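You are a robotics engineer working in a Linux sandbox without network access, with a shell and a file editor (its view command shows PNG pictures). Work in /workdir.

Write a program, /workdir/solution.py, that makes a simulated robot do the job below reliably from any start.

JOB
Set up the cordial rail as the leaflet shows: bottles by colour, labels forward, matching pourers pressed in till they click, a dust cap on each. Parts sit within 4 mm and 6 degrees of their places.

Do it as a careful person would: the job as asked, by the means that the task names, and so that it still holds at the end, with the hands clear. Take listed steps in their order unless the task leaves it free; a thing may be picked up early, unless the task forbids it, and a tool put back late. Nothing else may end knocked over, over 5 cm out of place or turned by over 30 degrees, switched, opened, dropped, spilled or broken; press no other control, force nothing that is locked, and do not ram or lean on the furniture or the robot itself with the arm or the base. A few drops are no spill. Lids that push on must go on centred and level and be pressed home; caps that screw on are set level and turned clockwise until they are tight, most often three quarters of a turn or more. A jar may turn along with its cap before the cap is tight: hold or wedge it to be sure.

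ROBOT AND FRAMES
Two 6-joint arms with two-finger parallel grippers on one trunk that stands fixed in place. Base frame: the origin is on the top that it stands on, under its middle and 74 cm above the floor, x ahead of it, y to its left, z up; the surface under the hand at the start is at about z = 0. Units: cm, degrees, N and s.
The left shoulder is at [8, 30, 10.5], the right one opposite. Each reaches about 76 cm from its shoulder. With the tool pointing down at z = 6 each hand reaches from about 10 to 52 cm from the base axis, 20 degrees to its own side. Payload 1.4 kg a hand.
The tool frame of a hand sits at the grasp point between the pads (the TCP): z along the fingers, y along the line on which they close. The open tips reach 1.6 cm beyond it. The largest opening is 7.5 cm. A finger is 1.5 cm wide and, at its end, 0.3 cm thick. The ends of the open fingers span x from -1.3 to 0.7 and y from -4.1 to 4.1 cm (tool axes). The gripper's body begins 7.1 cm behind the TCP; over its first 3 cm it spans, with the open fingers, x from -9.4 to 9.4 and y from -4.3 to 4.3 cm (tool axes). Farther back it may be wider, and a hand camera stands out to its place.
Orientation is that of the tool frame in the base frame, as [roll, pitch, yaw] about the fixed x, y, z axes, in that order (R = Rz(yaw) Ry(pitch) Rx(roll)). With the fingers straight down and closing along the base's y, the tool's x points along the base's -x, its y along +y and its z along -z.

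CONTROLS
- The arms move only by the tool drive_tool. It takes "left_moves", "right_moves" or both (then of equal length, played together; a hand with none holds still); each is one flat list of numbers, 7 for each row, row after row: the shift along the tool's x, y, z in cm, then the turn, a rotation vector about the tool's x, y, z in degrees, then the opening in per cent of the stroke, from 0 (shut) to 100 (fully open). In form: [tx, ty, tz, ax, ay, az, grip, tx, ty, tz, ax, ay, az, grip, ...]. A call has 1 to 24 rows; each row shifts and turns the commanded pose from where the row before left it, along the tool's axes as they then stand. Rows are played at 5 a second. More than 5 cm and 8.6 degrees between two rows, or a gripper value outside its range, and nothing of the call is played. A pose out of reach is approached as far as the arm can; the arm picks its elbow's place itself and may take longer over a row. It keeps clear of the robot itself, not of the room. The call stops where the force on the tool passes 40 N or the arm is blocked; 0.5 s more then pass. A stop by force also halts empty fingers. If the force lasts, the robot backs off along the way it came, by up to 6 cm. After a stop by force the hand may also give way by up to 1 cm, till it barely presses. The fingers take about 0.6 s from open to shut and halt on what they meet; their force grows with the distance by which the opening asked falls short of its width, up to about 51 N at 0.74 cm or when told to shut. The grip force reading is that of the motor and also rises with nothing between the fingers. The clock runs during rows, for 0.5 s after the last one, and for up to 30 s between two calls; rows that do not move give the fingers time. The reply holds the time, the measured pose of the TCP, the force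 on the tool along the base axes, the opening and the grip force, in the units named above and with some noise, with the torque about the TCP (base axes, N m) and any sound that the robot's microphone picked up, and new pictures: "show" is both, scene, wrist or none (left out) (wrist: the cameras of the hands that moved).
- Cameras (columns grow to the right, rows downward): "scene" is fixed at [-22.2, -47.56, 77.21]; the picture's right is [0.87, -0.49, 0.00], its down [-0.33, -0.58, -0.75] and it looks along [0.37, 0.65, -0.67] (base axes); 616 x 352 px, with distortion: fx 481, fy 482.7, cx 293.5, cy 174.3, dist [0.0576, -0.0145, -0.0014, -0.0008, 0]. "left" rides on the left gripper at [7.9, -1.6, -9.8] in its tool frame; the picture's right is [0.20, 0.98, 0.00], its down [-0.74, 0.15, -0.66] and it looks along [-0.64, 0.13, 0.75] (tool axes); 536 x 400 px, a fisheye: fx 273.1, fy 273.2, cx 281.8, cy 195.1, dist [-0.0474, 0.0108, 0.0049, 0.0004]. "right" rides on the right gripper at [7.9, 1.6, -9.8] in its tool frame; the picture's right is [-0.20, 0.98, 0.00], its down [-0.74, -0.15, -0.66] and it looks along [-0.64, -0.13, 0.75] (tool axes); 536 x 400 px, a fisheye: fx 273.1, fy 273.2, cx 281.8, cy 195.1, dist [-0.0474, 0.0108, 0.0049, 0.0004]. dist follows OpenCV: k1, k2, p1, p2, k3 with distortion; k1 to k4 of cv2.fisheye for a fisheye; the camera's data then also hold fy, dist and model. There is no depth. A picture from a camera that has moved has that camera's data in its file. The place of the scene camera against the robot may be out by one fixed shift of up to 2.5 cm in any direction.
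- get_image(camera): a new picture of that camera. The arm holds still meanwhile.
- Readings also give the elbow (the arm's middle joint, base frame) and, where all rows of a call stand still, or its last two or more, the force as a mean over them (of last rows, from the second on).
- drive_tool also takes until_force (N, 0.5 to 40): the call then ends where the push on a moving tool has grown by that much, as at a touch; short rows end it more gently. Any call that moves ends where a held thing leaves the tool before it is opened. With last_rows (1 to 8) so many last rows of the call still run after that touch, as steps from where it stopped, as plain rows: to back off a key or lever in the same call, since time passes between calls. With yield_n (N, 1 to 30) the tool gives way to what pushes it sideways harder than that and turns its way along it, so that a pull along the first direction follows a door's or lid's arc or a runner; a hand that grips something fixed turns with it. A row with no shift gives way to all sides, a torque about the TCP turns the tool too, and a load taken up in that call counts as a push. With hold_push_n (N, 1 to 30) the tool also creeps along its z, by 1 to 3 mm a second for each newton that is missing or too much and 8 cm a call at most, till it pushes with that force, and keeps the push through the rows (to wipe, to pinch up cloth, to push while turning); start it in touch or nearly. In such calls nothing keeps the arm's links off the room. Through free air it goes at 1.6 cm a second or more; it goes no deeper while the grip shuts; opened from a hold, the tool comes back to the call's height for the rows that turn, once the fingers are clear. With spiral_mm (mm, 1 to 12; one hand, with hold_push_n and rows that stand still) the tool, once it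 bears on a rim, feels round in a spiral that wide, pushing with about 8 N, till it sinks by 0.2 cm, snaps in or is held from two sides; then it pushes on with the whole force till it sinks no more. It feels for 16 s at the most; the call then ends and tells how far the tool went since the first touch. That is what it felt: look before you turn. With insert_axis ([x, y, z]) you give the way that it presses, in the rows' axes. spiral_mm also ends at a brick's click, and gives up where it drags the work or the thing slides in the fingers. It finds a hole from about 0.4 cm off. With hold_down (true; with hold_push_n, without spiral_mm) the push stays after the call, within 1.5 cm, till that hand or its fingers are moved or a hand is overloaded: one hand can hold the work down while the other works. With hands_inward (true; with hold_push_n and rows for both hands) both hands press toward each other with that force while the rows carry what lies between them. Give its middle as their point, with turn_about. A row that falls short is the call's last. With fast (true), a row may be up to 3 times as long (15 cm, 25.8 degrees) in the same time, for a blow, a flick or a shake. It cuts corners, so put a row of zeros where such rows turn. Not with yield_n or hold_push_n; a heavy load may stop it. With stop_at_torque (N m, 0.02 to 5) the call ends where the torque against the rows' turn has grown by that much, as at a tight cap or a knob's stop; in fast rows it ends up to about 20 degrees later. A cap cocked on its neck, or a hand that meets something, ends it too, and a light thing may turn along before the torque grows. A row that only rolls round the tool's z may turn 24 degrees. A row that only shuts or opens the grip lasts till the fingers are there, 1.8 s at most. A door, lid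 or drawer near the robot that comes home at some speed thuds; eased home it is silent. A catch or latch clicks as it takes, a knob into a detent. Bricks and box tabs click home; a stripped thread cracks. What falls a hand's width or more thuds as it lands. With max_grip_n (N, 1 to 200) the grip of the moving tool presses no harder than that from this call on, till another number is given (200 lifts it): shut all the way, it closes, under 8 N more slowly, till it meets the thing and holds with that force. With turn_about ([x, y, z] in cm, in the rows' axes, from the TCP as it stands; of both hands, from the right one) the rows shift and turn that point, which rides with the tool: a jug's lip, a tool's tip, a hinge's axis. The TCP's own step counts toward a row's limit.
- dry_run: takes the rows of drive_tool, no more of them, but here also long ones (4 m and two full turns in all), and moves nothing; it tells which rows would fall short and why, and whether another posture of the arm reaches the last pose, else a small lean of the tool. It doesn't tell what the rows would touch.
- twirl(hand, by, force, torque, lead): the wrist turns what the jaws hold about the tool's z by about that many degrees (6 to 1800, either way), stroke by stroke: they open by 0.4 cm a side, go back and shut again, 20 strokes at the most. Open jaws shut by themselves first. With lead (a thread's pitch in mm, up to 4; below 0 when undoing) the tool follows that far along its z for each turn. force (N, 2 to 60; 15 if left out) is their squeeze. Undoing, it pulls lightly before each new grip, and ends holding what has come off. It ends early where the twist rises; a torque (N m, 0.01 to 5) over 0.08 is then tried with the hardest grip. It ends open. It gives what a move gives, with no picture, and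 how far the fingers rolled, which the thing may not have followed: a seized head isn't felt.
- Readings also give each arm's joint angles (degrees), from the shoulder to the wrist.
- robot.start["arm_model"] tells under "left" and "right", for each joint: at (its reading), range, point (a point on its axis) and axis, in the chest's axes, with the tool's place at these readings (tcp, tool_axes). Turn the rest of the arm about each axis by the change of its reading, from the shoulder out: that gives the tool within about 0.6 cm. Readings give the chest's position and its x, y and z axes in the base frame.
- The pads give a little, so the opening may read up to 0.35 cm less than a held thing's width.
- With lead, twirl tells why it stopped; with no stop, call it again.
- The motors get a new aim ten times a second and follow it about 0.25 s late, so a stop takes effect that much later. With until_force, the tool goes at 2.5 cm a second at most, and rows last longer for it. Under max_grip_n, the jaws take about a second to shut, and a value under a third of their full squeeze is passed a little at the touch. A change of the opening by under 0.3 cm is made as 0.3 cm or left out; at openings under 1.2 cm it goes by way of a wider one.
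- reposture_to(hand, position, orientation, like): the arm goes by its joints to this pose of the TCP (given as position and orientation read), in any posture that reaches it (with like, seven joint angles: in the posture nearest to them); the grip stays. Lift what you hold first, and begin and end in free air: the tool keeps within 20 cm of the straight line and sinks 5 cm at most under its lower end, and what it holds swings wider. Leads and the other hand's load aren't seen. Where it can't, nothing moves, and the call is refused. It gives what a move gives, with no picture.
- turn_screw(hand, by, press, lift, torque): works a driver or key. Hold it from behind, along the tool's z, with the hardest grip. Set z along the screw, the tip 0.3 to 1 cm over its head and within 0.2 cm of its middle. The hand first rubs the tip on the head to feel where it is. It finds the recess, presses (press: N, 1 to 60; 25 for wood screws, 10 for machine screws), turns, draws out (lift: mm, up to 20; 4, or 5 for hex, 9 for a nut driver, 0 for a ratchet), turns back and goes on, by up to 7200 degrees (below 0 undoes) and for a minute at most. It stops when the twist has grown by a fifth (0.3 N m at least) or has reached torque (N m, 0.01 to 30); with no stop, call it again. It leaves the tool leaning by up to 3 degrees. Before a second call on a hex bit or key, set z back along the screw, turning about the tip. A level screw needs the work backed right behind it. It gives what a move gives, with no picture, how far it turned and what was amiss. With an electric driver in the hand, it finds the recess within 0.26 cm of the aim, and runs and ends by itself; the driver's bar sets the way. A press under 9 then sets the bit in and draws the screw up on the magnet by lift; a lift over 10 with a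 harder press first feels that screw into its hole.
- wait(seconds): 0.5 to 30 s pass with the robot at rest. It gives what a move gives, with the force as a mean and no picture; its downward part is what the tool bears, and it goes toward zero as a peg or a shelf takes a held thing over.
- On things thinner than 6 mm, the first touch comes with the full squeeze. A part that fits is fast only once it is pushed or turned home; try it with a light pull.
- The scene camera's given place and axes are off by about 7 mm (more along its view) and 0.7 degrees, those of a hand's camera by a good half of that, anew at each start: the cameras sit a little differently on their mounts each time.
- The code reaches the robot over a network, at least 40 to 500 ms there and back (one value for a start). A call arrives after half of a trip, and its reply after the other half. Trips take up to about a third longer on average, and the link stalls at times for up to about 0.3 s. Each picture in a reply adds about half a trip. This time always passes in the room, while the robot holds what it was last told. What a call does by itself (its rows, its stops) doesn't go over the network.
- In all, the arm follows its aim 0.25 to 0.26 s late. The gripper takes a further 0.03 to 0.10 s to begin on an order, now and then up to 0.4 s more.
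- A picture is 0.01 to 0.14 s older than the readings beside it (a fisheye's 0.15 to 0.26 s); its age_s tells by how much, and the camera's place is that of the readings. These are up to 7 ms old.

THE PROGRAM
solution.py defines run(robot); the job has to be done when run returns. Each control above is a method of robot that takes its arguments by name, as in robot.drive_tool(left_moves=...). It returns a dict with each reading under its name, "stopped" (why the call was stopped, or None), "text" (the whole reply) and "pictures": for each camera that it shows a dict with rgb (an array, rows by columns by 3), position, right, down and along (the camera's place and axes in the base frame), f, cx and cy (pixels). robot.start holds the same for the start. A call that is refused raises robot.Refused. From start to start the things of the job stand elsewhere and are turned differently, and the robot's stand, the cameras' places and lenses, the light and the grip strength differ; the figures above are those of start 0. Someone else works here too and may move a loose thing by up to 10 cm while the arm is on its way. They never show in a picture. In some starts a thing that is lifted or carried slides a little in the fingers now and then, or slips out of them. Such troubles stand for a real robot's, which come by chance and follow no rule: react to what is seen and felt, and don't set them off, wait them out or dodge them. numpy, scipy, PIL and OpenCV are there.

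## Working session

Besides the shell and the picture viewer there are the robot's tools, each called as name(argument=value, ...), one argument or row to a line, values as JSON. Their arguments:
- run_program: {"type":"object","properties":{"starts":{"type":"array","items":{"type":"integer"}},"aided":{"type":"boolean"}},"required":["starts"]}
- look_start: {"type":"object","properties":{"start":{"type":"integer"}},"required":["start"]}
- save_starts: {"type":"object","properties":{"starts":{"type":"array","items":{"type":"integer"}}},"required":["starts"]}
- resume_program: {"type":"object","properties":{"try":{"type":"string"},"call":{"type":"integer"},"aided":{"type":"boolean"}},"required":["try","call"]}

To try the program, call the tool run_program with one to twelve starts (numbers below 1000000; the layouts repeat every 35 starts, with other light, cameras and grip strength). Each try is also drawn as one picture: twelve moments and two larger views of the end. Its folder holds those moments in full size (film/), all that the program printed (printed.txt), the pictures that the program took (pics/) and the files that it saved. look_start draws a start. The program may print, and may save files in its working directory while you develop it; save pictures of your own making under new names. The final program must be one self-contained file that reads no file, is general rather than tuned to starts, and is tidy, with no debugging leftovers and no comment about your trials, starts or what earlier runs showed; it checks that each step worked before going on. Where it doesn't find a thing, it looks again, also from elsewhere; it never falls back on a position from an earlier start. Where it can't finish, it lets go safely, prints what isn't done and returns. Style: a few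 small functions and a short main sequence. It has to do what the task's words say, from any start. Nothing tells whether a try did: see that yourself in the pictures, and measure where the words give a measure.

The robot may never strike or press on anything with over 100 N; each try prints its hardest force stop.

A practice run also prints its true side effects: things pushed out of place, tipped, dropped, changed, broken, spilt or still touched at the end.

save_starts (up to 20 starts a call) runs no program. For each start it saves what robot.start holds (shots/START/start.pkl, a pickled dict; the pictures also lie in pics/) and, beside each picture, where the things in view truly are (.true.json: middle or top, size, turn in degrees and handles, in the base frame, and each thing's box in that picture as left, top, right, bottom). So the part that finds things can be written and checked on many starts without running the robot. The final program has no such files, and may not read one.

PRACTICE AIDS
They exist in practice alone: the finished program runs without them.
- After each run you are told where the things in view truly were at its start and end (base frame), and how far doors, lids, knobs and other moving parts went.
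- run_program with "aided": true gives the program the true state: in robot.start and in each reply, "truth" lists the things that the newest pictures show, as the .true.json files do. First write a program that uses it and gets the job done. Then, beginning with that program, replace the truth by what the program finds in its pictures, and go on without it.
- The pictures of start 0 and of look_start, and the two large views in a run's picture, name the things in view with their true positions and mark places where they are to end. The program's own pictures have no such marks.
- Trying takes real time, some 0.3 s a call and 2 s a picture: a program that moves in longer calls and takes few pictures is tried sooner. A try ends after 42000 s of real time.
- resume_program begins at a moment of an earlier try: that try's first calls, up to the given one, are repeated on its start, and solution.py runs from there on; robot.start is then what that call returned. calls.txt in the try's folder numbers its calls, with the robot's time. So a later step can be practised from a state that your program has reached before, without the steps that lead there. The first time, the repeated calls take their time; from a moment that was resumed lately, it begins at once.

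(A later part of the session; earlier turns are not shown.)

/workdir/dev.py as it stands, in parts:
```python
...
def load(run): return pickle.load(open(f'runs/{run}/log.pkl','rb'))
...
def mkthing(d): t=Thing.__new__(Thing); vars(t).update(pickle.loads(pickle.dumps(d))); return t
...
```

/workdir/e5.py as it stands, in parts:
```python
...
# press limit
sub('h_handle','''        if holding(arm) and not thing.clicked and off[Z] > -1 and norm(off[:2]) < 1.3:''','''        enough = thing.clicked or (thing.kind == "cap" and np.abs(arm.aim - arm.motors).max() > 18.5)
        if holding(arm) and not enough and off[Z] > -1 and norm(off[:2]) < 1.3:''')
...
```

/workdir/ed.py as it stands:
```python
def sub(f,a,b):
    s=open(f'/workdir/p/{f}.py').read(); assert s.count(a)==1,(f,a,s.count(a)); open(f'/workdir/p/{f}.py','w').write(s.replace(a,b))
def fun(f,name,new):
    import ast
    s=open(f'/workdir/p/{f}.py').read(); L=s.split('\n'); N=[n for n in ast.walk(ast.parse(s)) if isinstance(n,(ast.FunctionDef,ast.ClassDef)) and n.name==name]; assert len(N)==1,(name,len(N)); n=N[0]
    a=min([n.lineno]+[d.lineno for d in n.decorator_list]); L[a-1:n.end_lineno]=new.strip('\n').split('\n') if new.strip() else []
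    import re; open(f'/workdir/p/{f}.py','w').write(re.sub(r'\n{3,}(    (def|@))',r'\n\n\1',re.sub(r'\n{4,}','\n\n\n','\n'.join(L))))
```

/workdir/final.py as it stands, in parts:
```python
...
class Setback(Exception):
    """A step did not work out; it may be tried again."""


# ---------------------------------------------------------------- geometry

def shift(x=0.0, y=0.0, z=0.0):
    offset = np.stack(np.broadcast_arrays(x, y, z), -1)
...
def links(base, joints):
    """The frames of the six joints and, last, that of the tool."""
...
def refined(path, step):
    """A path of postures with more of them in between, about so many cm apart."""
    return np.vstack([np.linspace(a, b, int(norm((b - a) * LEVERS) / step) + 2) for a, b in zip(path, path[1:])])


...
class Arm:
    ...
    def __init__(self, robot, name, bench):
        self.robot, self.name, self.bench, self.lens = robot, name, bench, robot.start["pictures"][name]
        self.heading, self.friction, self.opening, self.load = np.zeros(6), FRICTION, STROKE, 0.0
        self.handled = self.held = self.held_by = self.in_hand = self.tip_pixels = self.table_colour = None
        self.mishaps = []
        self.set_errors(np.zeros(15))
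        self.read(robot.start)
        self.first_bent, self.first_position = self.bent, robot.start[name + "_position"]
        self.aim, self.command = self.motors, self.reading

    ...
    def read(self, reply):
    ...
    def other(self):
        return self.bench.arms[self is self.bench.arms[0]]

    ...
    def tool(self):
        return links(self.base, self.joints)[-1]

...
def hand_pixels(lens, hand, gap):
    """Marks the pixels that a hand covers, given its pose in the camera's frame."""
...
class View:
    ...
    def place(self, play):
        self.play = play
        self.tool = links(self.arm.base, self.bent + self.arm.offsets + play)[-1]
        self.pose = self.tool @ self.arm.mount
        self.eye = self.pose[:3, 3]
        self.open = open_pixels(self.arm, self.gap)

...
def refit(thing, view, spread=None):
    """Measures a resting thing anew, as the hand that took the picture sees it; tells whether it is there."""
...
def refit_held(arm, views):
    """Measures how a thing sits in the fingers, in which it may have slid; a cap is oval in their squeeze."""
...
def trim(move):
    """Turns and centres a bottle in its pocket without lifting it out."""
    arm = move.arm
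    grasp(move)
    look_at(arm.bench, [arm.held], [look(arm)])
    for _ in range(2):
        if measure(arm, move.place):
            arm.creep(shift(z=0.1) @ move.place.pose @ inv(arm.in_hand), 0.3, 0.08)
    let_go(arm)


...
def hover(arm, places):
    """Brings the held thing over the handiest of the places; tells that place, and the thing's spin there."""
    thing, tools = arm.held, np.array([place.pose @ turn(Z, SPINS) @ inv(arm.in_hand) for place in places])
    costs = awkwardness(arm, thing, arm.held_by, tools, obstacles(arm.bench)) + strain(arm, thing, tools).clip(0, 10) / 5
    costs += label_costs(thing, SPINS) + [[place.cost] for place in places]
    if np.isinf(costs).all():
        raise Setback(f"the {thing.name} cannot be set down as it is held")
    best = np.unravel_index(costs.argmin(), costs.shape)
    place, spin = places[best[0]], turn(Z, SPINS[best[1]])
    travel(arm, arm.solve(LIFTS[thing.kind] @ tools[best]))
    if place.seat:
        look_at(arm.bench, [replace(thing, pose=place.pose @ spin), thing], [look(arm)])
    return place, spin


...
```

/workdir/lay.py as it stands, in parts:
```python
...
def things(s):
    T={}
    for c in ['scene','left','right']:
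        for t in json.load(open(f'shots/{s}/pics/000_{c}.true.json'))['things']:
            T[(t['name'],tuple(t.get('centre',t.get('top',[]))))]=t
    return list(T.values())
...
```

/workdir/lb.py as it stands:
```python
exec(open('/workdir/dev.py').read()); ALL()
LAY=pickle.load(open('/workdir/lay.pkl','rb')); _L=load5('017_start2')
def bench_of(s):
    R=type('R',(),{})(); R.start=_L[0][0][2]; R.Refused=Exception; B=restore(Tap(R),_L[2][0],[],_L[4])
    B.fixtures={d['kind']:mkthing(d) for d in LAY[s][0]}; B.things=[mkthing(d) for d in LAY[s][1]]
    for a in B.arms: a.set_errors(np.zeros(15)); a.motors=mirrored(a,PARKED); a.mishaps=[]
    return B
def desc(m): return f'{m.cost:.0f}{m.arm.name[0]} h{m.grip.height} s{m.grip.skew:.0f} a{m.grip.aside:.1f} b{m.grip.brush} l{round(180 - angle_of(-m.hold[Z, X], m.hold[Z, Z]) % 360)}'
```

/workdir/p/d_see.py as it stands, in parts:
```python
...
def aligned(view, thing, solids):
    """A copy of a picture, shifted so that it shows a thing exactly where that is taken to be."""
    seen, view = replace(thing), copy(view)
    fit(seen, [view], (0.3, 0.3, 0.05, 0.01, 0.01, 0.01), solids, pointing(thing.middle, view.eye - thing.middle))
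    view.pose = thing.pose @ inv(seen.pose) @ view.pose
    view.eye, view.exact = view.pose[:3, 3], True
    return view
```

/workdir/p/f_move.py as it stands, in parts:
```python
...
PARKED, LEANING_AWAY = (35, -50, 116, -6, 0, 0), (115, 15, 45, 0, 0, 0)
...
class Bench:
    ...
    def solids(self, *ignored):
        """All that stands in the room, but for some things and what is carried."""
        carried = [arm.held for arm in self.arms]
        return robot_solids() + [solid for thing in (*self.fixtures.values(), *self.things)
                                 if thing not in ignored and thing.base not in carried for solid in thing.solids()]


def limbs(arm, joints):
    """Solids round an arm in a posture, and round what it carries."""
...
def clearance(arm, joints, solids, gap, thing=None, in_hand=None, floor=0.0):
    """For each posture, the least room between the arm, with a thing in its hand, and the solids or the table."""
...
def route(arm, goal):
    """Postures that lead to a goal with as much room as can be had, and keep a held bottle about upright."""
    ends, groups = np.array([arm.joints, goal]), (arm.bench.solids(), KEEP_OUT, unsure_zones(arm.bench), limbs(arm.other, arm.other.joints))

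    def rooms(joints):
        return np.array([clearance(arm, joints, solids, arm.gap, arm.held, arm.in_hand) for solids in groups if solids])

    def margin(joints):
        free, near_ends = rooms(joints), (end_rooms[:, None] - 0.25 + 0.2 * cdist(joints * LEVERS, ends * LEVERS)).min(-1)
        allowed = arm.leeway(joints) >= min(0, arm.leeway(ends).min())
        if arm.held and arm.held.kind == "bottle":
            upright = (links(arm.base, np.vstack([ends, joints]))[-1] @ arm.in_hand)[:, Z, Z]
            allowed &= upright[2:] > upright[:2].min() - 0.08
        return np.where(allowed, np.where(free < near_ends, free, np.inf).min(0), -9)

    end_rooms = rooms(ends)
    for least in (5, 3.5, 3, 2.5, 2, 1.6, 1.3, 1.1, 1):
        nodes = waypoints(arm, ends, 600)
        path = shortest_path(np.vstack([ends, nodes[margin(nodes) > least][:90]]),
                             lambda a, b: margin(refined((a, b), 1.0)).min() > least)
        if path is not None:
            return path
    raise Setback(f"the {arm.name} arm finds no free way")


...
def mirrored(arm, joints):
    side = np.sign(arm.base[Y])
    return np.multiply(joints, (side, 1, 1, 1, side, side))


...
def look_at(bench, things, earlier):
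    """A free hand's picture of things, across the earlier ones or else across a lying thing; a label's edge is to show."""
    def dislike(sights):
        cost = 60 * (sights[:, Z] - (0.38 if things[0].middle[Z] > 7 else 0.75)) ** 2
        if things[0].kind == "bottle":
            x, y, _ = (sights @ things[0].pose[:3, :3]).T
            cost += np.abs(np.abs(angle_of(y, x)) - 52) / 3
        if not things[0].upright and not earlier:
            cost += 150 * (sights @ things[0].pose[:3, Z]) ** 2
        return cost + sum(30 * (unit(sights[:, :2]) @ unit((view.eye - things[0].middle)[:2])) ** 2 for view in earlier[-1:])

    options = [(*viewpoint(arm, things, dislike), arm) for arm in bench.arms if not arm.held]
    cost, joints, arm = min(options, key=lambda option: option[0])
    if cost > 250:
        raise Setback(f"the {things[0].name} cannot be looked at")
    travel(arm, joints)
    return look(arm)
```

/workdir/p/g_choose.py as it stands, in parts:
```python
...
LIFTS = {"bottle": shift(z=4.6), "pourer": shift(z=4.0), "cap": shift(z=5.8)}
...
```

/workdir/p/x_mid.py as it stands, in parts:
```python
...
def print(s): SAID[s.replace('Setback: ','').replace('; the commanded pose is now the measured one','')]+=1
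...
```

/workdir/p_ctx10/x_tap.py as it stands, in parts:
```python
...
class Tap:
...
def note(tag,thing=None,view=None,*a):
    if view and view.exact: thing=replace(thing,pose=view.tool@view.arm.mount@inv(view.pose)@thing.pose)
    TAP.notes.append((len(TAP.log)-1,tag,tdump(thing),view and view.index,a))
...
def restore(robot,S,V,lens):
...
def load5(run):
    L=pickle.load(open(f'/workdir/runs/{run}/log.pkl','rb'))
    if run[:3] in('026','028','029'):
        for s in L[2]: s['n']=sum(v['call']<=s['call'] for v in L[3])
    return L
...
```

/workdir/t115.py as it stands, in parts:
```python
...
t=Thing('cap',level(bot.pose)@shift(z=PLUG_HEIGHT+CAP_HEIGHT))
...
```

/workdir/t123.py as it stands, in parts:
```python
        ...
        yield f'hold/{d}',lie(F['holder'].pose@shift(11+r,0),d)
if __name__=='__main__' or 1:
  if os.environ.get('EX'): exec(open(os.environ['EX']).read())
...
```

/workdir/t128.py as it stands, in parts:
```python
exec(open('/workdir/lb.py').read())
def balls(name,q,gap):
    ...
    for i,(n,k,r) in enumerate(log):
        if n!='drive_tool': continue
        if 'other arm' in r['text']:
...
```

```bash
cd /workdir && cat p/c_view.py p/d_see.py
```

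```text
# ---------------------------------------------------------------- pictures and self-calibration

FINGERTIPS = np.array([(0.48, -3.96, 1.6), (0.48, 3.96, 1.6)])
FINGER = np.array([(0.4, 0, 1.6), (0.4, 0.25, 1.6), (-0.55, 0, 1.6), (-2.9, 0, -1.5), (-9, 0.3, -6.6),
                   (0.9, 0.3, -7), (0.8, 2.5, -4.7), (0.9, 2.6, -7)])
SPREADS = np.array([0.35, 0.35, 0.35, 3, 2, 2] + [0.4] * 3 + [0.3] * 3 + [3] * 3)
PLAY = np.array([0.18, 0.15, 0.08, 0.12, 0.18, 0.2])


def sample(image, pixels):
    """Values of an image at pixels; zero outside it."""
    flat = np.nan_to_num(pixels, nan=-9).reshape(-1, 2).astype(np.float32)
    rows = np.pad(flat, ((0, 256 - len(flat) % 256), (0, 0))).reshape(-1, 256, 2)
    values = cv2.remap(image, rows, None, cv2.INTER_LINEAR).reshape(-1, *image.shape[2:])
    return values[:len(flat)].reshape(pixels.shape[:-1] + image.shape[2:]).astype(np.float32)


def hand_pixels(lens, hand, gap):
    """Marks the pixels that a hand covers, given its pose in the camera's frame."""
    mask = np.zeros(lens["rgb"].shape[:2], np.uint8)
    parts = [(FINGER + (0, gap / 2, 0)) * (1, side, 1) for side in (-1, 1)]
    for corners in parts + [np.array(list(product((-9.4, 0.5), (-5, 5), (-6.3, -14))))]:
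        points = np.vstack([np.linspace(a, b, 5) for a, b in combinations(corners, 2)])
        cv2.fillConvexPoly(mask, cv2.convexHull(project(lens, apply(hand, points)).round().astype(np.int32)), 1)
    return cv2.dilate(mask, np.ones((7, 7), np.uint8))


def open_pixels(arm, gap):
    """Marks the pixels of a hand's camera that neither the hand nor the rim of the lens covers."""
    own = hand_pixels(arm.lens, inv(arm.mount), gap)
    return cv2.circle(0 * own, (round(arm.lens["cx"]), round(arm.lens["cy"])), round(1.02 * arm.lens["f"]), 1, -1) & ~own


class View:
    """A picture of a hand's camera and the posture that it was taken in."""

    def __init__(self, arm, rgb):
        self.arm, self.rgb, self.bent, self.gap = arm, rgb, arm.bent, arm.gap
        self.number, self.features, self.exact = arm.bench.looks, None, False
        self.place(np.zeros(6))

    def place(self, play):
        self.play = play
        self.tool = links(self.arm.base, self.bent + self.arm.offsets + play)[-1]
        self.pose = self.tool @ self.arm.mount
        self.eye = self.pose[:3, 3]
        self.open = open_pixels(self.arm, self.gap)

    def pixels(self, points):
        return project(self.arm.lens, (points - self.eye) @ self.pose[:3, :3])

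    def sees(self, points, solids=(), pixels=None):
        seen = sample(self.open, self.pixels(points) if pixels is None else pixels) > 0
        for solid in solids:
            seen &= ~solid.hides(points, self.eye)
        return seen


def find_fingertips(views):
    """The pixels of the two open fingertips: the ends of what stays dark in all pictures of one hand."""
    warmth = np.sort([view.rgb @ np.float32([1.2, 0, -0.5]) for view in views], 0)[-5:].mean(0)
    fine = cv2.resize(warmth[110:260, 150:410].clip(0, 255).astype(np.uint8), None, fx=4, fy=4, interpolation=cv2.INTER_CUBIC)
    tips = []
    for left in (0, 520):
        half = fine[:, left:left + 520]
        _, dark = cv2.threshold(half, 0, 1, cv2.THRESH_BINARY_INV | cv2.THRESH_OTSU)
        _, labels, stats, _ = cv2.connectedComponentsWithStats(dark)
        rows, columns = np.nonzero(labels == 1 + stats[1:, cv2.CC_STAT_AREA].argmax())
        end = rows < rows.min() + 6
        tips.append((150 + (left + columns[end].mean() - 1.5) / 4, 110 + (rows[end].mean() - 5) / 4))
    return np.array(tips)


def features(view):
    if view.features is None:
        sift = cv2.SIFT_create(contrastThreshold=0.02, enable_precise_upscale=True)
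        spots, marks = sift.detectAndCompute(cv2.cvtColor(view.rgb, cv2.COLOR_RGB2GRAY), cv2.erode(view.open, np.ones((9, 9))))
        marks = np.zeros((0, 128), np.float32) if marks is None else unit(np.sqrt(marks))
        view.features = sight_lines(view.arm.lens, np.reshape([spot.pt for spot in spots], (-1, 2))), marks
    return view.features


def matches(views):
    """Rows of two pictures' numbers and the sight lines on which they see the same spot."""
    rows = []
    for i, j in combinations(range(len(views)), 2):
        (lines_i, marks_i), (lines_j, marks_j) = features(views[i]), features(views[j])
        if min(len(marks_i), len(marks_j)) < 10:
            continue
        unlike = 1 - marks_i @ marks_j.T
        partner, nearest = unlike.argmin(1), np.partition(unlike, 1, 1)
        sure = (nearest[:, 0] < 0.5 * nearest[:, 1]) & (unlike.argmin(0)[partner] == np.arange(len(partner)))
        pairs = np.c_[lines_i, lines_j[partner]][sure & (norm(lines_i - lines_j[partner], axis=1) > 0.01)]
        if len(pairs) >= 10:
            rows.append(np.c_[np.tile((i, j), (len(pairs), 1)), pairs][::len(pairs) // 60 + 1])
    return np.vstack(rows)


def slopes(function, values):
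    """The value of a function and its derivatives by the last axis of its argument."""
    value = function(values)
    return value, np.stack([(function(values + step) - value) / 1e-4 for step in np.eye(values.shape[-1]) * 1e-4], -1)


def camera_poses(views, errors):
    """Where the cameras stood, given joint offsets, mount errors and a base shift for each picture."""
    bases = np.array([BASES[view.arm.name] for view in views]) + errors[:, 12:]
    tools = links(bases.T, np.array([view.bent for view in views]) + errors[:, :6])[-1]
    return tools @ np.array([MOUNTS[view.arm.name] for view in views]) @ nudge(errors[:, 6:12])


def sight_misses(views, pairs, errors):
    """By how many pixels matching sight lines miss each other; errors are given for each picture as first and as second."""
    first, second = (camera_poses(views, part)[pairs[:, k].astype(int)] for k, part in enumerate(np.hsplit(errors, 2)))
    a, b = np.einsum("nij,nj->ni", first[:, :3, :3], pairs[:, 2:5]), np.einsum("nij,nj->ni", second[:, :3, :3], pairs[:, 5:])
    apart = first[:, :3, 3] - second[:, :3, 3]
    across_a, across_b = np.cross(apart, a), np.cross(apart, b)
    return views[0].arm.lens["f"] * (across_a * b).sum(1) / np.sqrt((across_a ** 2 + across_b ** 2).sum(1) + 1e-3)


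def doubts(arm, errors):
    """How badly errors suit their usual sizes, the fingertips' pixels and the first readings, which are right."""
    tips = project(arm.lens, apply(inv(MOUNTS[arm.name] @ nudge(errors[6:12])), FINGERTIPS)) - arm.tip_pixels
    first = links(BASES[arm.name] + errors[12:], arm.first_bent + errors[:6])[-1][:3, 3] - arm.first_position
    return np.r_[errors / SPREADS, tips.ravel() / 0.8, first / 0.25]


def calibrate(arms, views, pairs=None):
    """Fits the errors of the arms, and the play of their joints in each picture, so that matching sight lines meet."""
    pairs, owners = matches(views) if pairs is None else pairs, np.array([arms.index(view.arm) for view in views])
    count = len(arms) * len(SPREADS)
    spread = sparse.hstack([sparse.kron(np.eye(len(arms))[owners], np.eye(len(SPREADS))),
                            sparse.kron(np.eye(len(views)), np.eye(len(SPREADS), 6))]).tocsr()
    columns = (pairs[:, :2, None].astype(int) * len(SPREADS) + np.arange(len(SPREADS))).ravel()
    rows = np.repeat(np.arange(len(pairs)), 2 * len(SPREADS))
    values, play = np.r_[np.ravel([arm.errors for arm in arms]), np.zeros(6 * len(views))], np.tile(PLAY, len(views))
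    for tolerance in (30, 15, 8, 5, 3, 2, 1.5, 1, 1, 1):
        miss, slope = slopes(lambda errors: sight_misses(views, pairs, errors), np.tile((spread @ values).reshape(len(views), -1), 2))
        slope = sparse.csr_matrix((slope.ravel(), (rows, columns)), (len(pairs), spread.shape[0])) @ spread
        doubt, steep = zip(*(slopes(partial(doubts, arm), arm.errors) for arm in arms), (values[count:] / play, np.diag(1 / play)))
        steep, weighed = sparse.block_diag(steep), slope.T.multiply((tolerance / (tolerance ** 2 + miss ** 2)) ** 2)
        values -= np.linalg.solve((weighed @ slope + steep.T @ steep).toarray(), weighed @ miss + steep.T @ np.concatenate(doubt))
        for arm, errors in zip(arms, np.split(values[:count], len(arms))):
            arm.set_errors(errors.copy())
    for view, play in zip(views, values[count:].reshape(-1, 6)):
        view.place(play)
    return miss


# ---------------------------------------------------------------- shapes, colours and outlines

COLOURS = ("red", "yellow", "green", "purple")
HUES = (6, -84, -154, 68)
PAINT, DARK, WOOD, METAL, LIGHT, CORDIAL = 0, 4, 5, 6, 7, 8
CREAM = np.array([1.27, 1.18, 1])  # the table's usual red, green and blue
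CONTRASTS = np.array([255] * 7 + [60] + [22] * 4)

# Along a thing's z, from its lower end: cylinders (start, end, radius) that fill it, and profiles (z, radius) of one tint.
BULK = {"bottle": ((0, 10.8, 2.6), (10.8, 12.6, 2.1), (12.6, 16.5, 1.4)),
        "pourer": ((0, 2, 0.88), (2, 3, 1.45), (3, 7.6, 0.5)),
        "cap": ((0, 5.2, 0.9),)}
LOOKS = {"bottle": ((PAINT, ((13.85, 1.36), (15.35, 1.36))), (CORDIAL, ((0.8, 0), (0.8, 2.22), (10.3, 2.22), (10.8, 2.05), (10.8, 0)))),
         "pourer": ((PAINT, ((2, 0), (2, 1.45), (3, 1.45), (3, 0))), (DARK, ((0, 0), (0, 0.72), (0.4, 0.83), (2.3, 0.83)))),
         "cap": ((DARK, ((0, 0), (0, 0.9), (4.9, 0.9), (5.2, 0.6), (5.2, 0))),)}
LABEL_RADIUS, LABEL_HALF, LABEL_HEIGHTS = 2.63, 69.5, np.linspace(4, 7.8, 12)
BOXES = {"rail": [(shift(z=1.75), (3.2, 15.95, 1.75)), (shift(z=0.25), (3.2, 18.2, 0.25)), (shift(48), (10, 150, 150))],
         "holder": [(shift(5.25, 0, 1.5), (5.75, 6, 1.5)), (shift(), (11, 6, 0.3))]
         + [(shift(x, y), (0.35, 0.35, 1.7)) for x, y in product((-3.4, -8.5), (-3, 3))],
         "leaflet": [(turn(Y, 31) @ shift(2, 0, 15.5), (2.3, 21.7, 16)), (shift(15, 0, 8), (6, 21.7, 8))]}
POCKETS, POCKET_HALF, POCKET_FLOOR, RAIL_HEIGHT = (12.6, 4.2, -4.2, -12.6), 2.8, 0.5, 3.5
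TAGS = shift(-3.15, np.array(POCKETS), 1.9) @ turn(Y, -90)
PLUG_HEIGHT, CAP_HEIGHT = 14.5, 3.2
HOLES, BLOCK_HEIGHT, PLATE_HEIGHT = tuple(product((2.5, 8.0), (-3, 3))), 3.0, 0.8


@dataclass(eq=False)
class Thing:
    kind: str
    pose: np.ndarray
    colour: int = DARK
    tags: tuple = ()        # the colours of a rail's pockets
    since: int = 0          # the first picture that shows it where it is now
    moves: int = 0
    tries: int = 0
    unsure: bool = False
    place: "Place" = None   # the seat that it was put in
    clicked: bool = False
    done: bool = False

    @property
    def name(self):
        return self.kind if self.colour == DARK else f"{COLOURS[self.colour]} {self.kind}"

    @property
    def length(self):
        return BULK[self.kind][-1][1] if self.kind in BULK else 6.0

    @property
    def middle(self):
        return self.axis(0.5)[0]

    @property
    def base(self):
        """The bottle that it sits on, or else itself."""
        return self.place.seat.base if self.place and self.kind != "bottle" else self

    @property
    def upright(self):
        return self.pose[Z, Z] > 0.9

    def axis(self, shares):
        """The points on its axis at these shares of its length."""
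        return apply(self.pose, np.outer(shares, self.length * UP))

    def balls(self):
        return np.array([(0, 0, z, radius) for low, high, radius in BULK[self.kind]
                         for z in np.linspace(max(low, 0.7 * radius), max(high - 0.7 * radius, low), int((high - low) / radius) + 1)])

    def solids(self):
        if self.kind in BOXES:
            return [Solid(self.pose @ pose, half) for pose, half in BOXES[self.kind]]
        return [Solid(self.pose @ shift(z=(low + high) / 2), (0, 0, (high - low) / 2), radius)
                for low, high, radius in BULK[self.kind]]


def ramp(values, zero, one):
    return np.clip((values - zero) / (one - zero), 0, 1)


def ring(radius, z=0.0, angles=np.arange(7.5, 360, 15)):
    return np.stack(np.broadcast_arrays(radius * np.cos(np.radians(angles)), radius * np.sin(np.radians(angles)), z), -1)


def undazzled(rgb):
    """Brightness by channel; where that is burnt out, at least what the table would have."""
    return np.float32(np.maximum(rgb + 8, (rgb > 250) * CREAM * (rgb[..., 2:] + 8)))


def table_colour(views):
    """The colour of the bare table in front of the robot, as one camera sees it."""
    points = np.stack(grid(np.arange(5.0, 35), np.arange(-25.0, 25), [0.0]), -1)
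    seen = undazzled(np.vstack([sample(view.rgb, view.pixels(points))[view.sees(points)] for view in views]))
    return np.median(seen / seen[:, 1:2], 0) * np.median(seen[:, 1])


@lru_cache(maxsize=12)
def tints(view):
    """For each pixel, from 0 to 255: how much it is like each paint, dark, wood, metal, light and each cordial."""
    light = np.log(undazzled(cv2.GaussianBlur(np.float32(view.rgb), (0, 0), 0.6)) / view.arm.table_colour)
    warm, blue = light[..., 0] - light[..., 1], light[..., 2] - light[..., 1]
    strength, hue, brightest = np.hypot(warm, blue), angle_of(blue, warm), light.max(-1)
    dark, pale = ramp(brightest, -0.6, -0.95), ramp(strength, 0.42, 0.3)
    maps = [ramp(strength, 0.22, 0.42) * ramp(np.abs(wrap(hue - own)), 26, 16) for own in HUES]
    maps += [dark * pale, ramp(-blue, 0.02, 0.08) * pale * (1 - dark), ramp(blue, 0.05, 0.11) * pale * (1 - dark), view.rgb[..., 2] / 255]
    maps += [ramp(strength * np.cos(np.radians(hue - own)) - 0.25 * brightest, -0.5, 1.6) for own in HUES]
    return np.dstack([np.uint8(255 * one) for one in maps])


def evidence(views, points, solids=()):
    """The tints at points in space, from 0 to 1, as a mean over the pictures; near and steep views count most."""
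    total, weights = 0.0, 1e-7
    for view in views:
        pixels, sight = view.pixels(points), view.eye - points
        weight = view.sees(points, solids, pixels) * (np.abs(unit(sight)[..., Z]) + 0.3) ** 2 / (sight ** 2).sum(-1)
        total, weights = total + sample(tints(view), pixels) * np.float32(weight[..., None]), weights + weight
    return total / weights[..., None] / 255


def lathe_outline(profile, eye):
    """Points round what an eye sees of a turned surface, and directions that keep it on the left."""
    facing, angles, profile = angle_of(eye[Y], eye[X]), np.arange(-172.5, 180, 15), np.array(profile, float)
    rises, flares = np.diff(profile, axis=0).T
    grazing = (profile[:-1, 1] + flares * (eye[Z] - profile[:-1, 0]) / (rises + 1e-9)) / norm(eye[:2])
    halves = np.r_[0, np.degrees(np.arccos(grazing.clip(-1, 1))), 0]
    points, ways = [], []
    for (z, radius), below, above in zip(profile, halves, halves[1:]):
        rim = angles[((np.abs(angles) < below) != (np.abs(angles) < above)) & (radius > 0)] + facing
        points.append(ring(radius, z, rim))
        ways.append(ring(np.sign(above - below), 0, rim + 90))
    for (low, high, half), side in product(zip(profile, profile[1:], halves[1:]), (-1, 1)):
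        start, end = (ring(radius, z, facing + side * half) for z, radius in (low, high))
        count = min(14, round(norm(end - start) / 0.3)) * (0 < half < 180)
        points.append(np.linspace(start, end, 2 * count + 1)[1::2])
        ways.append(np.tile(side * unit(end - start), (count, 1)))
    return np.vstack(points), np.vstack(ways)


def frame_outline(pose, half_x, half_y):
    """Points round a rectangle, and directions that keep it on the left."""
    sides = turn(Z, np.arange(0, 360, 90))
    points = np.vstack(apply(sides, [(1, y, 0) for y in np.linspace(-0.7, 0.7, 5)])) * (half_x, half_y, 0)
    return apply(pose, points), np.repeat((pose @ sides)[:, :3, Y], 5, 0)


def rail_outline(rail):
    parts = [(*frame_outline(pose, 0.8, 2), colour) for pose, colour in zip(TAGS, rail.tags)]
    for y, (half, side) in product(POCKETS, ((POCKET_HALF, -1), (POCKET_HALF + 0.33, 1))):
        points, ways = frame_outline(shift(0, y, RAIL_HEIGHT), half, half)
        parts.append((points, side * ways, LIGHT))
    return parts


def outline(thing, eye):
    """Points on the edges of a thing in its own frame, the edges' directions and the tint on their left."""
    eye = apply(inv(thing.pose), eye)[0]
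    parts = [(*lathe_outline(profile, eye), tint if tint == DARK else tint + thing.colour) for tint, profile in LOOKS.get(thing.kind, ())]
    if thing.kind == "rail":
        parts = rail_outline(thing)
    elif thing.kind == "holder":
        parts = [(ring(0.97, BLOCK_HEIGHT) + (x, y, 0), np.cross(ring(1), UP), LIGHT) for x, y in HOLES]
    elif thing.kind == "bottle":
        parts += [(ring(LABEL_RADIUS, LABEL_HEIGHTS, side * LABEL_HALF), np.tile(side * UP, (len(LABEL_HEIGHTS), 1)), LIGHT)
                  for side in (-1, 1) if abs(wrap(angle_of(eye[Y], eye[X]) - side * LABEL_HALF)) < 50]
    points, ways, tint = zip(*parts)
    points, ways, tint = np.vstack(points), np.vstack(ways), np.repeat(tint, [len(part) for part in points])
    under_collar = (thing.kind == "pourer") & rod(2.15 * UP, 2.85 * UP, 1.35).hides(points, eye)
    under_label = (tint >= CORDIAL) & (np.abs(angle_of(points[:, Y], points[:, X])) < LABEL_HALF + 38) & (np.abs(points[:, Z] - 5.7) < 3.8)
    shown = ~under_collar & ~under_label
    return points[shown], ways[shown], tint[shown]


def find_label(bottle, views, solids, trust):
    """The angle from a bottle's x to the middle of its label: the side where a coloured stripe tops pale paper."""
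    angles, votes = np.arange(0, 360, 3), 0
    points = apply(bottle.pose, ring(LABEL_RADIUS, np.r_[9.2, 8.9, 8.6, 5.9:7.8:0.3][:, None], angles))
    for view in views:
        sight, pixels = view.eye - points[0], view.pixels(points)
        square = ramp((unit(sight @ bottle.pose[:3, :3]) * ring(1, 0, angles)).sum(-1), 0.2, 0.6)
        square *= ramp((unit(sight @ bottle.pose[:3, :2]) * ring(1, 0, angles)[:, :2]).sum(-1), 0.4, 0.7)
        coloured, pale = sample(tints(view), pixels)[..., CORDIAL + bottle.colour], np.log(sample(view.rgb, pixels).min(-1) + 8)
        striped = np.minimum(ramp(coloured[:3].max(0) - np.percentile(coloured[3:], 25, 0), 15, 55),
                             ramp(np.percentile(pale[3:], 70, 0) - pale[:3].min(0), 0.1, 0.55)) - 0.5
        votes = votes + striped * square * view.sees(points[[0, 5]], solids).all(0) / (sight ** 2).sum(-1)
    off = np.abs(wrap(angles[:, None] - angles))
    scores = (ramp(off, LABEL_HALF + 4, LABEL_HALF - 4) - off / 3000) @ votes
    return angles[(scores - trust * off[0] * np.abs(votes).max()).argmax()]


def edges(thing, view, solids, reach):
    """Seeks a thing's edges within a reach in cm: its points, their normals, the pixels found and how many were in sight."""
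    points, ways, tint = outline(thing, view.eye)
    places = apply(thing.pose, points)
    pixels = view.pixels(places)
    along = unit(view.pixels(apply(thing.pose, points + 0.01 * ways)) - pixels)
    normals = along @ [[0, 1], [-1, 0]]
    span = np.ceil(np.clip(reach * view.arm.lens["f"] / norm(places.mean(0) - view.eye), 2, 25))
    steps = np.arange(-span - 2, span + 2.1, 0.5)
    lines = pixels[:, None] + steps[:, None] * normals[:, None] + np.multiply.outer((-1, 0, 1), along[:, None])
    visible = view.sees(places, solids, pixels) & (sample(view.open, pixels + 2 * normals) > 0)
    own = sample(tints(view), lines).mean(0)[np.arange(len(points)), :, tint] / CONTRASTS[tint, None]
    rgb, steps, drop = sample(view.rgb, lines).mean(0), steps[4:-4], (own[:, :-8] - own[:, 8:]).clip(0, 1)
    change = norm(rgb[:, 3:-5] - rgb[:, 5:-3], axis=-1)
    score = (change == cv2.dilate(change, np.ones((1, 3)))) * drop * change / (change + 8)
    best = (score * (1 - 0.5 * np.abs(steps) / span)).argmax(1)
    peak = change ** 4 * (np.abs(np.arange(len(steps)) - best[:, None]) <= 2) + 1e-9
    offset = peak @ steps / peak.sum(1)
    found = visible & (score[np.arange(len(best)), best] > 0.22) & (np.abs(steps[best]) < span)
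    return points[found], normals[found], (pixels + offset[:, None] * normals)[found], visible.sum()


def fit(thing, views, spread, solids=(), frame=None, reaches=(0.8, 0.4, 0.2, 0.12)):
    """Moves a thing onto its edges in the pictures, the last of which counts as exact; tells what share of them each bears out.

    The spread is how far it may well shift and turn along the axes of a frame, by default the world's at its middle.
    """
    frame = shift(*thing.middle) if frame is None else frame
    start, values = inv(frame) @ thing.pose, np.zeros(6 + 2 * len(views))
    slack = np.array([pointing(view.eye, frame[:3, 3] - view.eye)[:3, :2] * (0.015 if view.exact or view is views[-1] else 0.22)
                      for view in views])

    def as_seen(values):
        thing.pose = frame @ nudge(values[:6] * spread) @ start
        return shift(*(slack @ values[6:].reshape(-1, 2, 1))[..., 0].T) @ thing.pose

    def misses(values):
        return [((view.pixels(apply(pose, points)) - pixels) * normals).sum(1)
                for view, pose, (points, normals, pixels, _) in zip(views, as_seen(values), found)]

    def residuals(values):
        miss = np.concatenate(misses(values)) / (0.4 + 4 * reach)
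        return np.r_[1.5 * miss / (1 + miss ** 2) ** 0.35, values]

    for reach in reaches:
        found = [edges(replace(thing, pose=pose), view, solids, reach) for view, pose in zip(views, as_seen(values))]
        values = least_squares(residuals, values, max_nfev=8, ftol=1e-3).x
        hits = [np.exp(-miss ** 2 / 2).sum() for miss in misses(values)]
    return np.add(hits, 2) / [visible + 4 for *_, visible in found]


def locate(thing, views, spread, solids, frame=None, trust=0.04):
    """As fit, but a bottle's label is sought all round it, with some trust in where it was."""
    if thing.kind == "bottle":
        rough = replace(thing)
        fit(rough, views, spread, solids, frame, (0.8, 0.4))
        thing.pose = thing.pose @ turn(Z, find_label(rough, views, solids, trust))
    return fit(thing, views, spread, solids, frame)


def aligned(view, thing, solids):
    """A copy of a picture, shifted so that it shows a thing exactly where that is taken to be."""
    seen, view = replace(thing), copy(view)
    fit(seen, [view], (0.3, 0.3, 0.05, 0.01, 0.01, 0.01), solids, pointing(thing.middle, view.eye - thing.middle))
    view.pose = thing.pose @ inv(seen.pose) @ view.pose
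    view.eye, view.exact = view.pose[:3, 3], True
    return view
```

```bash
cd /workdir && export OMP_NUM_THREADS=1; cat > t129.py <<'E'
exec(open('/workdir/lb.py').read())
def at_call(run,c,cache={}):
    if run not in cache: cache[run]=load5(run)
    log,notes,S,V,lens=cache[run]; s=[s for s in S if s['call']<=c][-1]; R=type('R',(),{})(); R.start=log[0][2]; R.Refused=Exception
    B=restore(Tap(R),s,[],lens)
    for a in B.arms: a.read([r for n,k,r in log[:c+1] if n=='drive_tool'][-1])
    d=[n for n in notes if n[0]<=c and n[1]=='held'][-1]; t=mkthing(d[2]); a=B.arms[V[d[3]]['arm']=='right']
    th=min([u for u in B.things if u.name==t.name],key=lambda u:norm(u.middle-t.middle)); th.place=None
    a.held=th; a.in_hand=inv(links(a.base,V[d[3]]['bent']+a.offsets)[-1])@t.pose; th.pose=a.tool@a.in_hand
    for u in B.things: u.unsure=False
    return B,a
if __name__=='__main__':
  for run,cs in (('048_start420',(2147,2239,2300)),('048_start350',(1284,1338)),('048_start453',(1008,1075,1141))):
    for c in cs:
        B,a=at_call(run,c); o=a.other; own=type('V',(),{})(); own.eye=(a.tool@a.mount)[:3,3]
        got={}
        def travel(arm,j): got['j']=j
        look=lambda arm:None
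        try: look_at(B,[replace(a.held,pose=inv(LIFTS[a.held.kind])@a.held.pose),a.held],[own])
        except Setback as e: print(e); continue
        j=got['j']; P=np.linspace(o.joints,j,12)
        print(run,c,np.round(a.joints),'helper',np.round(o.joints),'->',np.round(j))
        print('   line',clearance(o,P,limbs(a,a.joints),o.gap).round(1),'parked',clearance(o,mirrored(o,PARKED)[None],limbs(a,a.joints),o.gap))
        try: p=route(o,j); print('   route',np.round(p).tolist(),clearance(o,refined(np.vstack([o.joints,p]),1),limbs(a,a.joints),o.gap).min())
        except Setback as e: print('  ',e)
E
timeout 550 python3 t129.py
```

```text
048_start420 2147 [84. 32. 65.  7. 42.  8.] helper [115.  14.  45.   0.   1.  -1.] -> [ 33. -31.  95.  77.  16.  39.]
   line [ 6.3  4.8  3.2  1.6  0.5 -0.2 -0.4 -0.2  0.4  1.5  3.   4. ] parked [2.65]
   the left arm finds no free way
048_start420 2239 [ 85.  29.  82. -25.  44.  -4.] helper [115.  14.  46.  -0.   1.  -0.] -> [ 29. -38.  93.  76.  12.  43.]
   line [ 6.   4.3  2.6  1.1 -0.2 -0.7 -0.8 -0.4  0.6  2.   3.6  4.5] parked [3.6]
   the left arm finds no free way
048_start420 2300 [ 86.  29.  84. -30.  43.  -6.] helper [115.  15.  45.   0.   1.  -0.] -> [ 29. -37.  91.  80.  17.  63.]
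   line [ 5.9  4.2  2.5  0.9 -0.3 -0.9 -1.  -0.6  0.3  1.5  3.   4.6] parked [3.67]
   the left arm finds no free way
048_start350 1284 [84. 39. 53. 28. 39. 18.] helper [115.  15.  46.  -1.   1.  -1.] -> [ 23. -27.  96.  77.   2.  56.]
   line [ 5.5  4.   2.6  1.4  0.5 -0.1 -0.3 -0.1  0.4  1.5  2.7  4.2] parked [2.99]
   the left arm finds no free way
048_start350 1338 [83. 29. 71. 14. 32. 11.] helper [115.  15.  46.  -0.   1.   0.] -> [ 28. -30.  98.  76.  19.  53.]
   line [6.8 5.2 3.8 2.4 1.3 0.7 0.5 0.7 1.3 2.3 3.6 5.1] parked [5.02]
   the left arm finds no free way
048_start453 1008 [-89.  30.  57.  54. -35. -35.] helper [-53.  12.  29.  59. -24. -18.] -> [-17. -25. 123.  76. -33. -13.]
   line [5.1 4.1 3.2 2.5 1.9 1.6 1.5 1.7 2.  2.6 3.3 2.8] parked [4.03]
   route [[-17.0, -25.0, 123.0, 76.0, -33.0, -13.0]] 1.5052442088338323
048_start453 1075 [-88.  31.  55.  55. -34. -36.] helper [-48.  16.  25.  71. -23. -35.] -> [-15. -23. 119.  76. -30. -15.]
   line [5.8 4.7 3.8 2.9 2.3 1.8 1.6 1.7 2.  2.5 3.2 3.3] parked [4.09]
   route [[-15.0, -23.0, 119.0, 76.0, -30.0, -15.0]] 1.6123752153314905
048_start453 1141 [-88.  33.  55.  56. -33. -36.] helper [-53.   2.  39.  74. -21.  -5.] -> [-21. -19. 125.  80. -45. -28.]
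   line [2.2 1.8 1.4 1.2 1.1 1.1 1.1 1.3 1.5 1.8 2.2 2.1] parked [3.75]
   route [[-21.0, -19.0, 125.0, 80.0, -45.0, -28.0]] 1.0657588558517386
```

```bash
cd /workdir && export OMP_NUM_THREADS=1; cat > t130.py <<'E'
exec(open('/workdir/lb.py').read())
B=bench_of(2); E=pickle.load(open('guard.pkl','rb')); prev=None
for run,i,h,q,g,qo,go in E:
    if prev==(run,i-1): prev=(run,i); continue
    prev=(run,i); a=B.arms[h=='right']; o=a.other
    f=lambda a,q,g,o,qo:[clearance(a,q[None],[s],g,floor=-99)[0] for s in limbs(o,qo)]
    print(run[:3]+run[9:],i,h[0],'P' if abs(qo[1]+50)<2 else '-',np.round(f(a,q,g,o,qo),1),np.round(f(o,qo,go,a,q),1))
E
python3 t130.py
```

```text
0262 801 r P [-3.3 -0.3 10.  10.  10. ] [10.   6.4  2.3 10.   9.9]
02621 1701 l - [10.  10.   1.9  2.6  5.6] [10.   8.4 -0.9  3.7  3.5]
02621 1704 l - [10.  10.   3.4 -0.7  2.4] [10.   5.1 -0.8  8.   6.5]
0263 1415 l - [10.  10.  -0.   2.5  4.3] [10.   8.4  0.8  4.9  4.6]
0265 1425 l - [10.  10.   3.5  3.   4.8] [10.   7.7  1.9  7.4  6.8]
0265 1428 l - [10.  10.   4.9  0.9  4.1] [10.   5.4  2.2 10.  10. ]
02833 114 l - [1.  1.8 0.  4.2 4.9] [10.   2.5  1.4  0.8  3. ]
02833 1431 r - [10.   6.8  0.   7.1  3.9] [-2.4 -3.6  2.5 10.  10. ]
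02833 2697 l P [ 0.1 -1.6  7.5 10.  10. ] [10.   8.5  1.7  7.2  4.1]
02833 2822 l P [ 5.  -1.9 -1.2 10.  10. ] [10.   9.4 -0.3  4.8  4.8]
02833 2874 l P [ 4.6 -1.7 -0.2 10.  10. ] [10.  10.  -1.   3.7  3.7]
02833 2974 l P [ 2.7 -2.5 -0.7 10.  10. ] [10.   8.3 -0.6  4.9  4.4]
02833 3029 l P [ 1.  -2.5 -1.2 10.  10. ] [10.   7.8 -0.8  4.5  4.1]
02833 3082 l P [ 1.9 -2.1 -1.2 10.  10. ] [10.   8.8 -0.7  4.4  4.1]
02914 543 l - [10.   7.3 -4.   0.9  4. ] [10.  10.   2.9  6.2  5.3]
02914 905 l P [-1.   7.4  8.7 10.  10. ] [10.   9.3  8.  10.  10. ]
03026 471 l - [10.   7.5 -3.9  0.8  4. ] [10.  10.   3.1  6.5  5.4]
036101 769 r - [ 0.4 -0.3  4.8  9.1  9.9] [10.   6.5  3.3  9.1  9.6]
037110 1390 l P [-3.8 -0.7 10.  10.  10. ] [10.   4.7  0.2  9.9  8.3]
037208 639 l P [-1.  -4.2  1.1 10.  10. ] [10.   6.3  0.4  8.7  4.5]
037208 694 l P [-0.9 -4.3  1.3 10.  10. ] [10.   6.3  0.5  9.   4.8]
037208 827 l P [ 0.1 10.  10.  10.  10. ] [10. 10. 10. 10. 10.]
037208 843 l P [-0.1 10.  10.  10.  10. ] [10. 10. 10. 10. 10.]
037208 887 l P [-0.2 10.  10.  10.  10. ] [10. 10. 10. 10. 10.]
037208 1609 l P [-0.1 -3.8  9.4 10.  10. ] [10.   8.3  3.1  8.7  5. ]
037208 1615 l P [-0.2 -2.5  5.6 10.  10. ] [10.   7.4  1.3  7.5  3.8]
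037315 1152 r P [ 1.6 -2.3  0.5 10.  10. ] [10.   7.7  2.9 10.   6. ]
039348 2302 l P [ 3.6 -2.  -1.1 10.  10. ] [10.   9.3 -0.6  4.4  4.3]
039348 2453 l P [ 1.9 -2.1 -1.3 10.  10. ] [10.   8.2 -0.8  4.   3.8]
039383 1132 l P [-0.7 -4.   0.8 10.  10. ] [10.   6.3  0.6  8.8  4.9]
039383 1183 l P [-0.6 -4.1  0.9 10.  10. ] [10.   6.3  0.5  8.8  4.8]
039383 1270 l P [-0.6 10.  10.  10.  10. ] [10.  10.   9.3 10.  10. ]
039383 2779 l P [-1.1 -1.4  6.1 10.  10. ] [10.   7.3  0.4  5.6  2.8]
043341 443 l - [10.  10.  -3.9  0.7  3.6] [10.   9.6  2.7  6.6  3.9]
043418 1071 l P [-0.  -3.5  2.3 10.  10. ] [10.   6.4  2.2 10.   3.9]
043418 1830 l P [ 2.2 -2.1  0.3 10.  10. ] [10.  10.  -1.3  3.5  3.3]
043418 1887 l P [ 2.4 -1.6 -1.5 10.  10. ] [10.   9.9 -1.2  2.9  3.3]
043418 1946 l P [ 7.9 -1.4 -1.8 10.  10. ] [10.  10.  -0.7  3.9  4.7]
0471015 217 r P [ 0.4 -3.   2.3 10.  10. ] [10.   7.7  2.1  9.2  5.6]
0471015 242 r P [ 0.1 -3.   2.5 10.  10. ] [10.   7.5  1.9  8.9  5.2]
0471015 267 r P [ 0.4 -2.9  2.7 10.  10. ] [10.   7.6  2.3  9.7  5.8]
0471015 292 r P [ 0.5 -3.   1.9 10.  10. ] [10.   7.3  1.7  8.6  5.4]
0471015 320 r P [ 0.4 -2.7  1.7 10.  10. ] [10.   7.8  2.5  9.8  5.8]
0471015 345 r P [ 0.3 -2.8  2.  10.  10. ] [10.   7.8  2.4  9.4  5.6]
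0471015 1492 l - [10.  10.   5.6 10.  10. ] [-1.8 -0.5  9.8 10.   7.7]
0471015 1565 r - [-1.5 -1.2  2.7  5.2  5.6] [10.  10.   3.   4.4  6.9]
0471015 1619 l - [10.   9.6  4.5 10.  10. ] [-2.  -2.3 10.  10.  10. ]
048453 114 r - [10.  10.   1.4  5.4  5.9] [ 1.4  2.4 10.  10.  10. ]
048453 1009 r - [10.  10.   1.3  4.9  5.1] [ 0.2  1.3 10.  10.  10. ]
048453 1076 r - [10.  10.   2.1  5.2  5.6] [ 0.8  2.8 10.  10.  10. ]
048453 1142 r - [10.  10.   1.1  5.2  5.4] [-0.4  0.4 10.  10.  10. ]
048453 1210 r - [10.  10.   1.   5.2  5.2] [-0.2  0.3 10.  10.  10. ]
048453 1281 r - [10.  10.   1.6  5.5  5.5] [ 0.5  1.1 10.  10.  10. ]
048453 1350 r - [10.  10.   1.3  5.1  5.1] [ 0.3  0.3 10.  10.  10. ]
048453 1421 r - [10. 10.  1.  5.  5.] [ 0.2  0.2 10.  10.   9.7]
048453 1488 r - [10.  10.   0.9  5.   5. ] [-0.8  0.7 10.  10.  10. ]
048453 1551 r - [10.  10.   1.2  5.2  5.2] [-0.7  0.8 10.  10.  10. ]
048453 1617 r - [10.  10.   1.3  5.2  5.2] [ 0.3  0.7 10.  10.  10. ]
048453 1680 r - [10.  10.   1.1  4.9  5. ] [ 0.   0.3 10.  10.  10. ]
048453 1747 r - [10.  10.   1.2  5.2  5.2] [ 0.2  0.9 10.  10.  10. ]
048453 1814 r - [10.  10.   1.6  5.6  5.6] [ 0.7  1.1 10.  10.  10. ]
048453 1879 r - [10.  10.   1.7  5.4  5.5] [ 0.5  1.1 10.  10.  10. ]
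```

```bash
cd /workdir && export OMP_NUM_THREADS=1; rm -rf p_ctx11; cp -r p p_ctx11; cat > e1.py <<'E'
from ed import *
sub('a_geom','''    """A step did not work out; it may be tried again."""
''','''    """A step did not work out; it may be tried again."""


class NoWay(Setback):
    """An arm has no way to where it should go, and has not set out."""
''')
sub('f_move','raise Setback(f"the {arm.name} arm finds no free way")','raise NoWay(f"the {arm.name} arm finds no free way")')
sub('f_move','raise Setback(f"the {things[0].name} cannot be looked at")','raise NoWay(f"the {things[0].name} cannot be looked at")')
sub('b_arm','        self.mishaps = []\n','        self.mishaps, self.looks_on = [], False\n')
sub('h_handle','    look_at(arm.bench, [arm.held], [look(arm)])\n','    look_on(arm.other, [arm.held])\n')
sub('h_handle','look_at(arm.bench, [replace(thing, pose=place.pose @ spin), thing], [look(arm)])','look_on(arm.other, [replace(thing, pose=place.pose @ spin), thing])')
fun('h_handle','measure','''
def look_on(arm, things):
    """Brings a free hand to where it sees the other one's work from the side, if there is room for that."""
    arm.looks_on = False
    with suppress(NoWay):
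        look_at(arm.bench, things, [look(arm.other)])
        arm.looks_on = True


def measure(arm, place):
    """Measures the held thing and any seat for it, also from the side if the other hand looks on; tells whether that worked."""
    own = look(arm)
    if place.seat:
        refit(place.seat, own)
    if not (place.seat and arm.other.looks_on):
        return refit_held(arm, [own])
    side = look(arm.other)
    side.open &= ~hand_pixels(arm.other.lens, inv(side.pose) @ arm.tool, arm.gap)
    note("seat", place.seat, side)
    return refit_held(arm, [aligned(side, place.seat, arm.bench.solids(place.seat) + arm.held.solids()), own])
''')
E
python3 e1.py; cat p/x_run.py p/x_mid.py; sed -n 1,60p p/e_find.py | grep -n -A8 "def nearest_views"; grep -n -A8 "def nearest_views" p/e_find.py
```

```text
import builtins,collections
SAID=collections.Counter()
def print(s): SAID[s.replace('Setback: ','').replace('; the commanded pose is now the measured one','')]+=1
def run(robot):
    robot=Tap(robot); bench=resumed(robot,*RESUME) if RESUME else Bench(robot)
    try:
        for aside in (0,-12,-24):
            if not bench.fixtures: attempt(take_stock,bench,aside); state(bench,'stock')
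        work(bench)
    except Exception: print(traceback.format_exc()[-600:])
    finally: builtins.print(' | '.join(f'{k} x{n}' if n>1 else k for k,n in SAID.items())); state(bench,'end'); save(bench)
import builtins,collections
SAID=collections.Counter()
def print(s): SAID[s.replace('Setback: ','').replace('; the commanded pose is now the measured one','')]+=1
def run(robot):
    robot=Tap(robot); robot.start={**robot.r.wait(seconds=0.5),'pictures':pickle.load(open('/workdir/shots/'+open('/workdir/tmp/mid').read().strip()+'/start.pkl','rb'))['pictures']}; bench=resumed(robot,*RESUME) if RESUME else Bench(robot)
    S0=pickle.load(open('/workdir/shots/'+open('/workdir/tmp/mid').read().strip()+'/start.pkl','rb'))
    for a in bench.arms:
        b=Arm(type('R',(),{'start':S0})(),a.name,None); a.first_bent,a.first_position=b.first_bent,b.first_position
    try:
        for aside in (0,-12,-24):
            if not bench.fixtures: attempt(take_stock,bench,aside); state(bench,'stock')
        work(bench)
    except Exception: print(traceback.format_exc()[-600:])
    finally: builtins.print(' | '.join(f'{k} x{n}' if n>1 else k for k,n in SAID.items())); state(bench,'end'); save(bench)
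45:def nearest_views(views, point, solids=(), count=5):
46-    """The pictures that show a point from nearest, the nearest last."""
47-    showing = [view for view in views if view.sees(point, solids)]
48-    return sorted(showing, key=lambda view: -norm(view.eye - point))[-count:]
49-
50-
51-def find_fixture(plan, kind, pattern, yaws, slides=(0,)):
52-    """The thing at the likeliest place for its pattern where its edges show too, slid along its y to suit them best."""
53-    for pose in plan.places(pattern, 3, yaws):
45:def nearest_views(views, point, solids=(), count=5):
46-    """The pictures that show a point from nearest, the nearest last."""
47-    showing = [view for view in views if view.sees(point, solids)]
48-    return sorted(showing, key=lambda view: -norm(view.eye - point))[-count:]
49-
50-
51-def find_fixture(plan, kind, pattern, yaws, slides=(0,)):
52-    """The thing at the likeliest place for its pattern where its edges show too, slid along its y to suit them best."""
53-    for pose in plan.places(pattern, 3, yaws):
```

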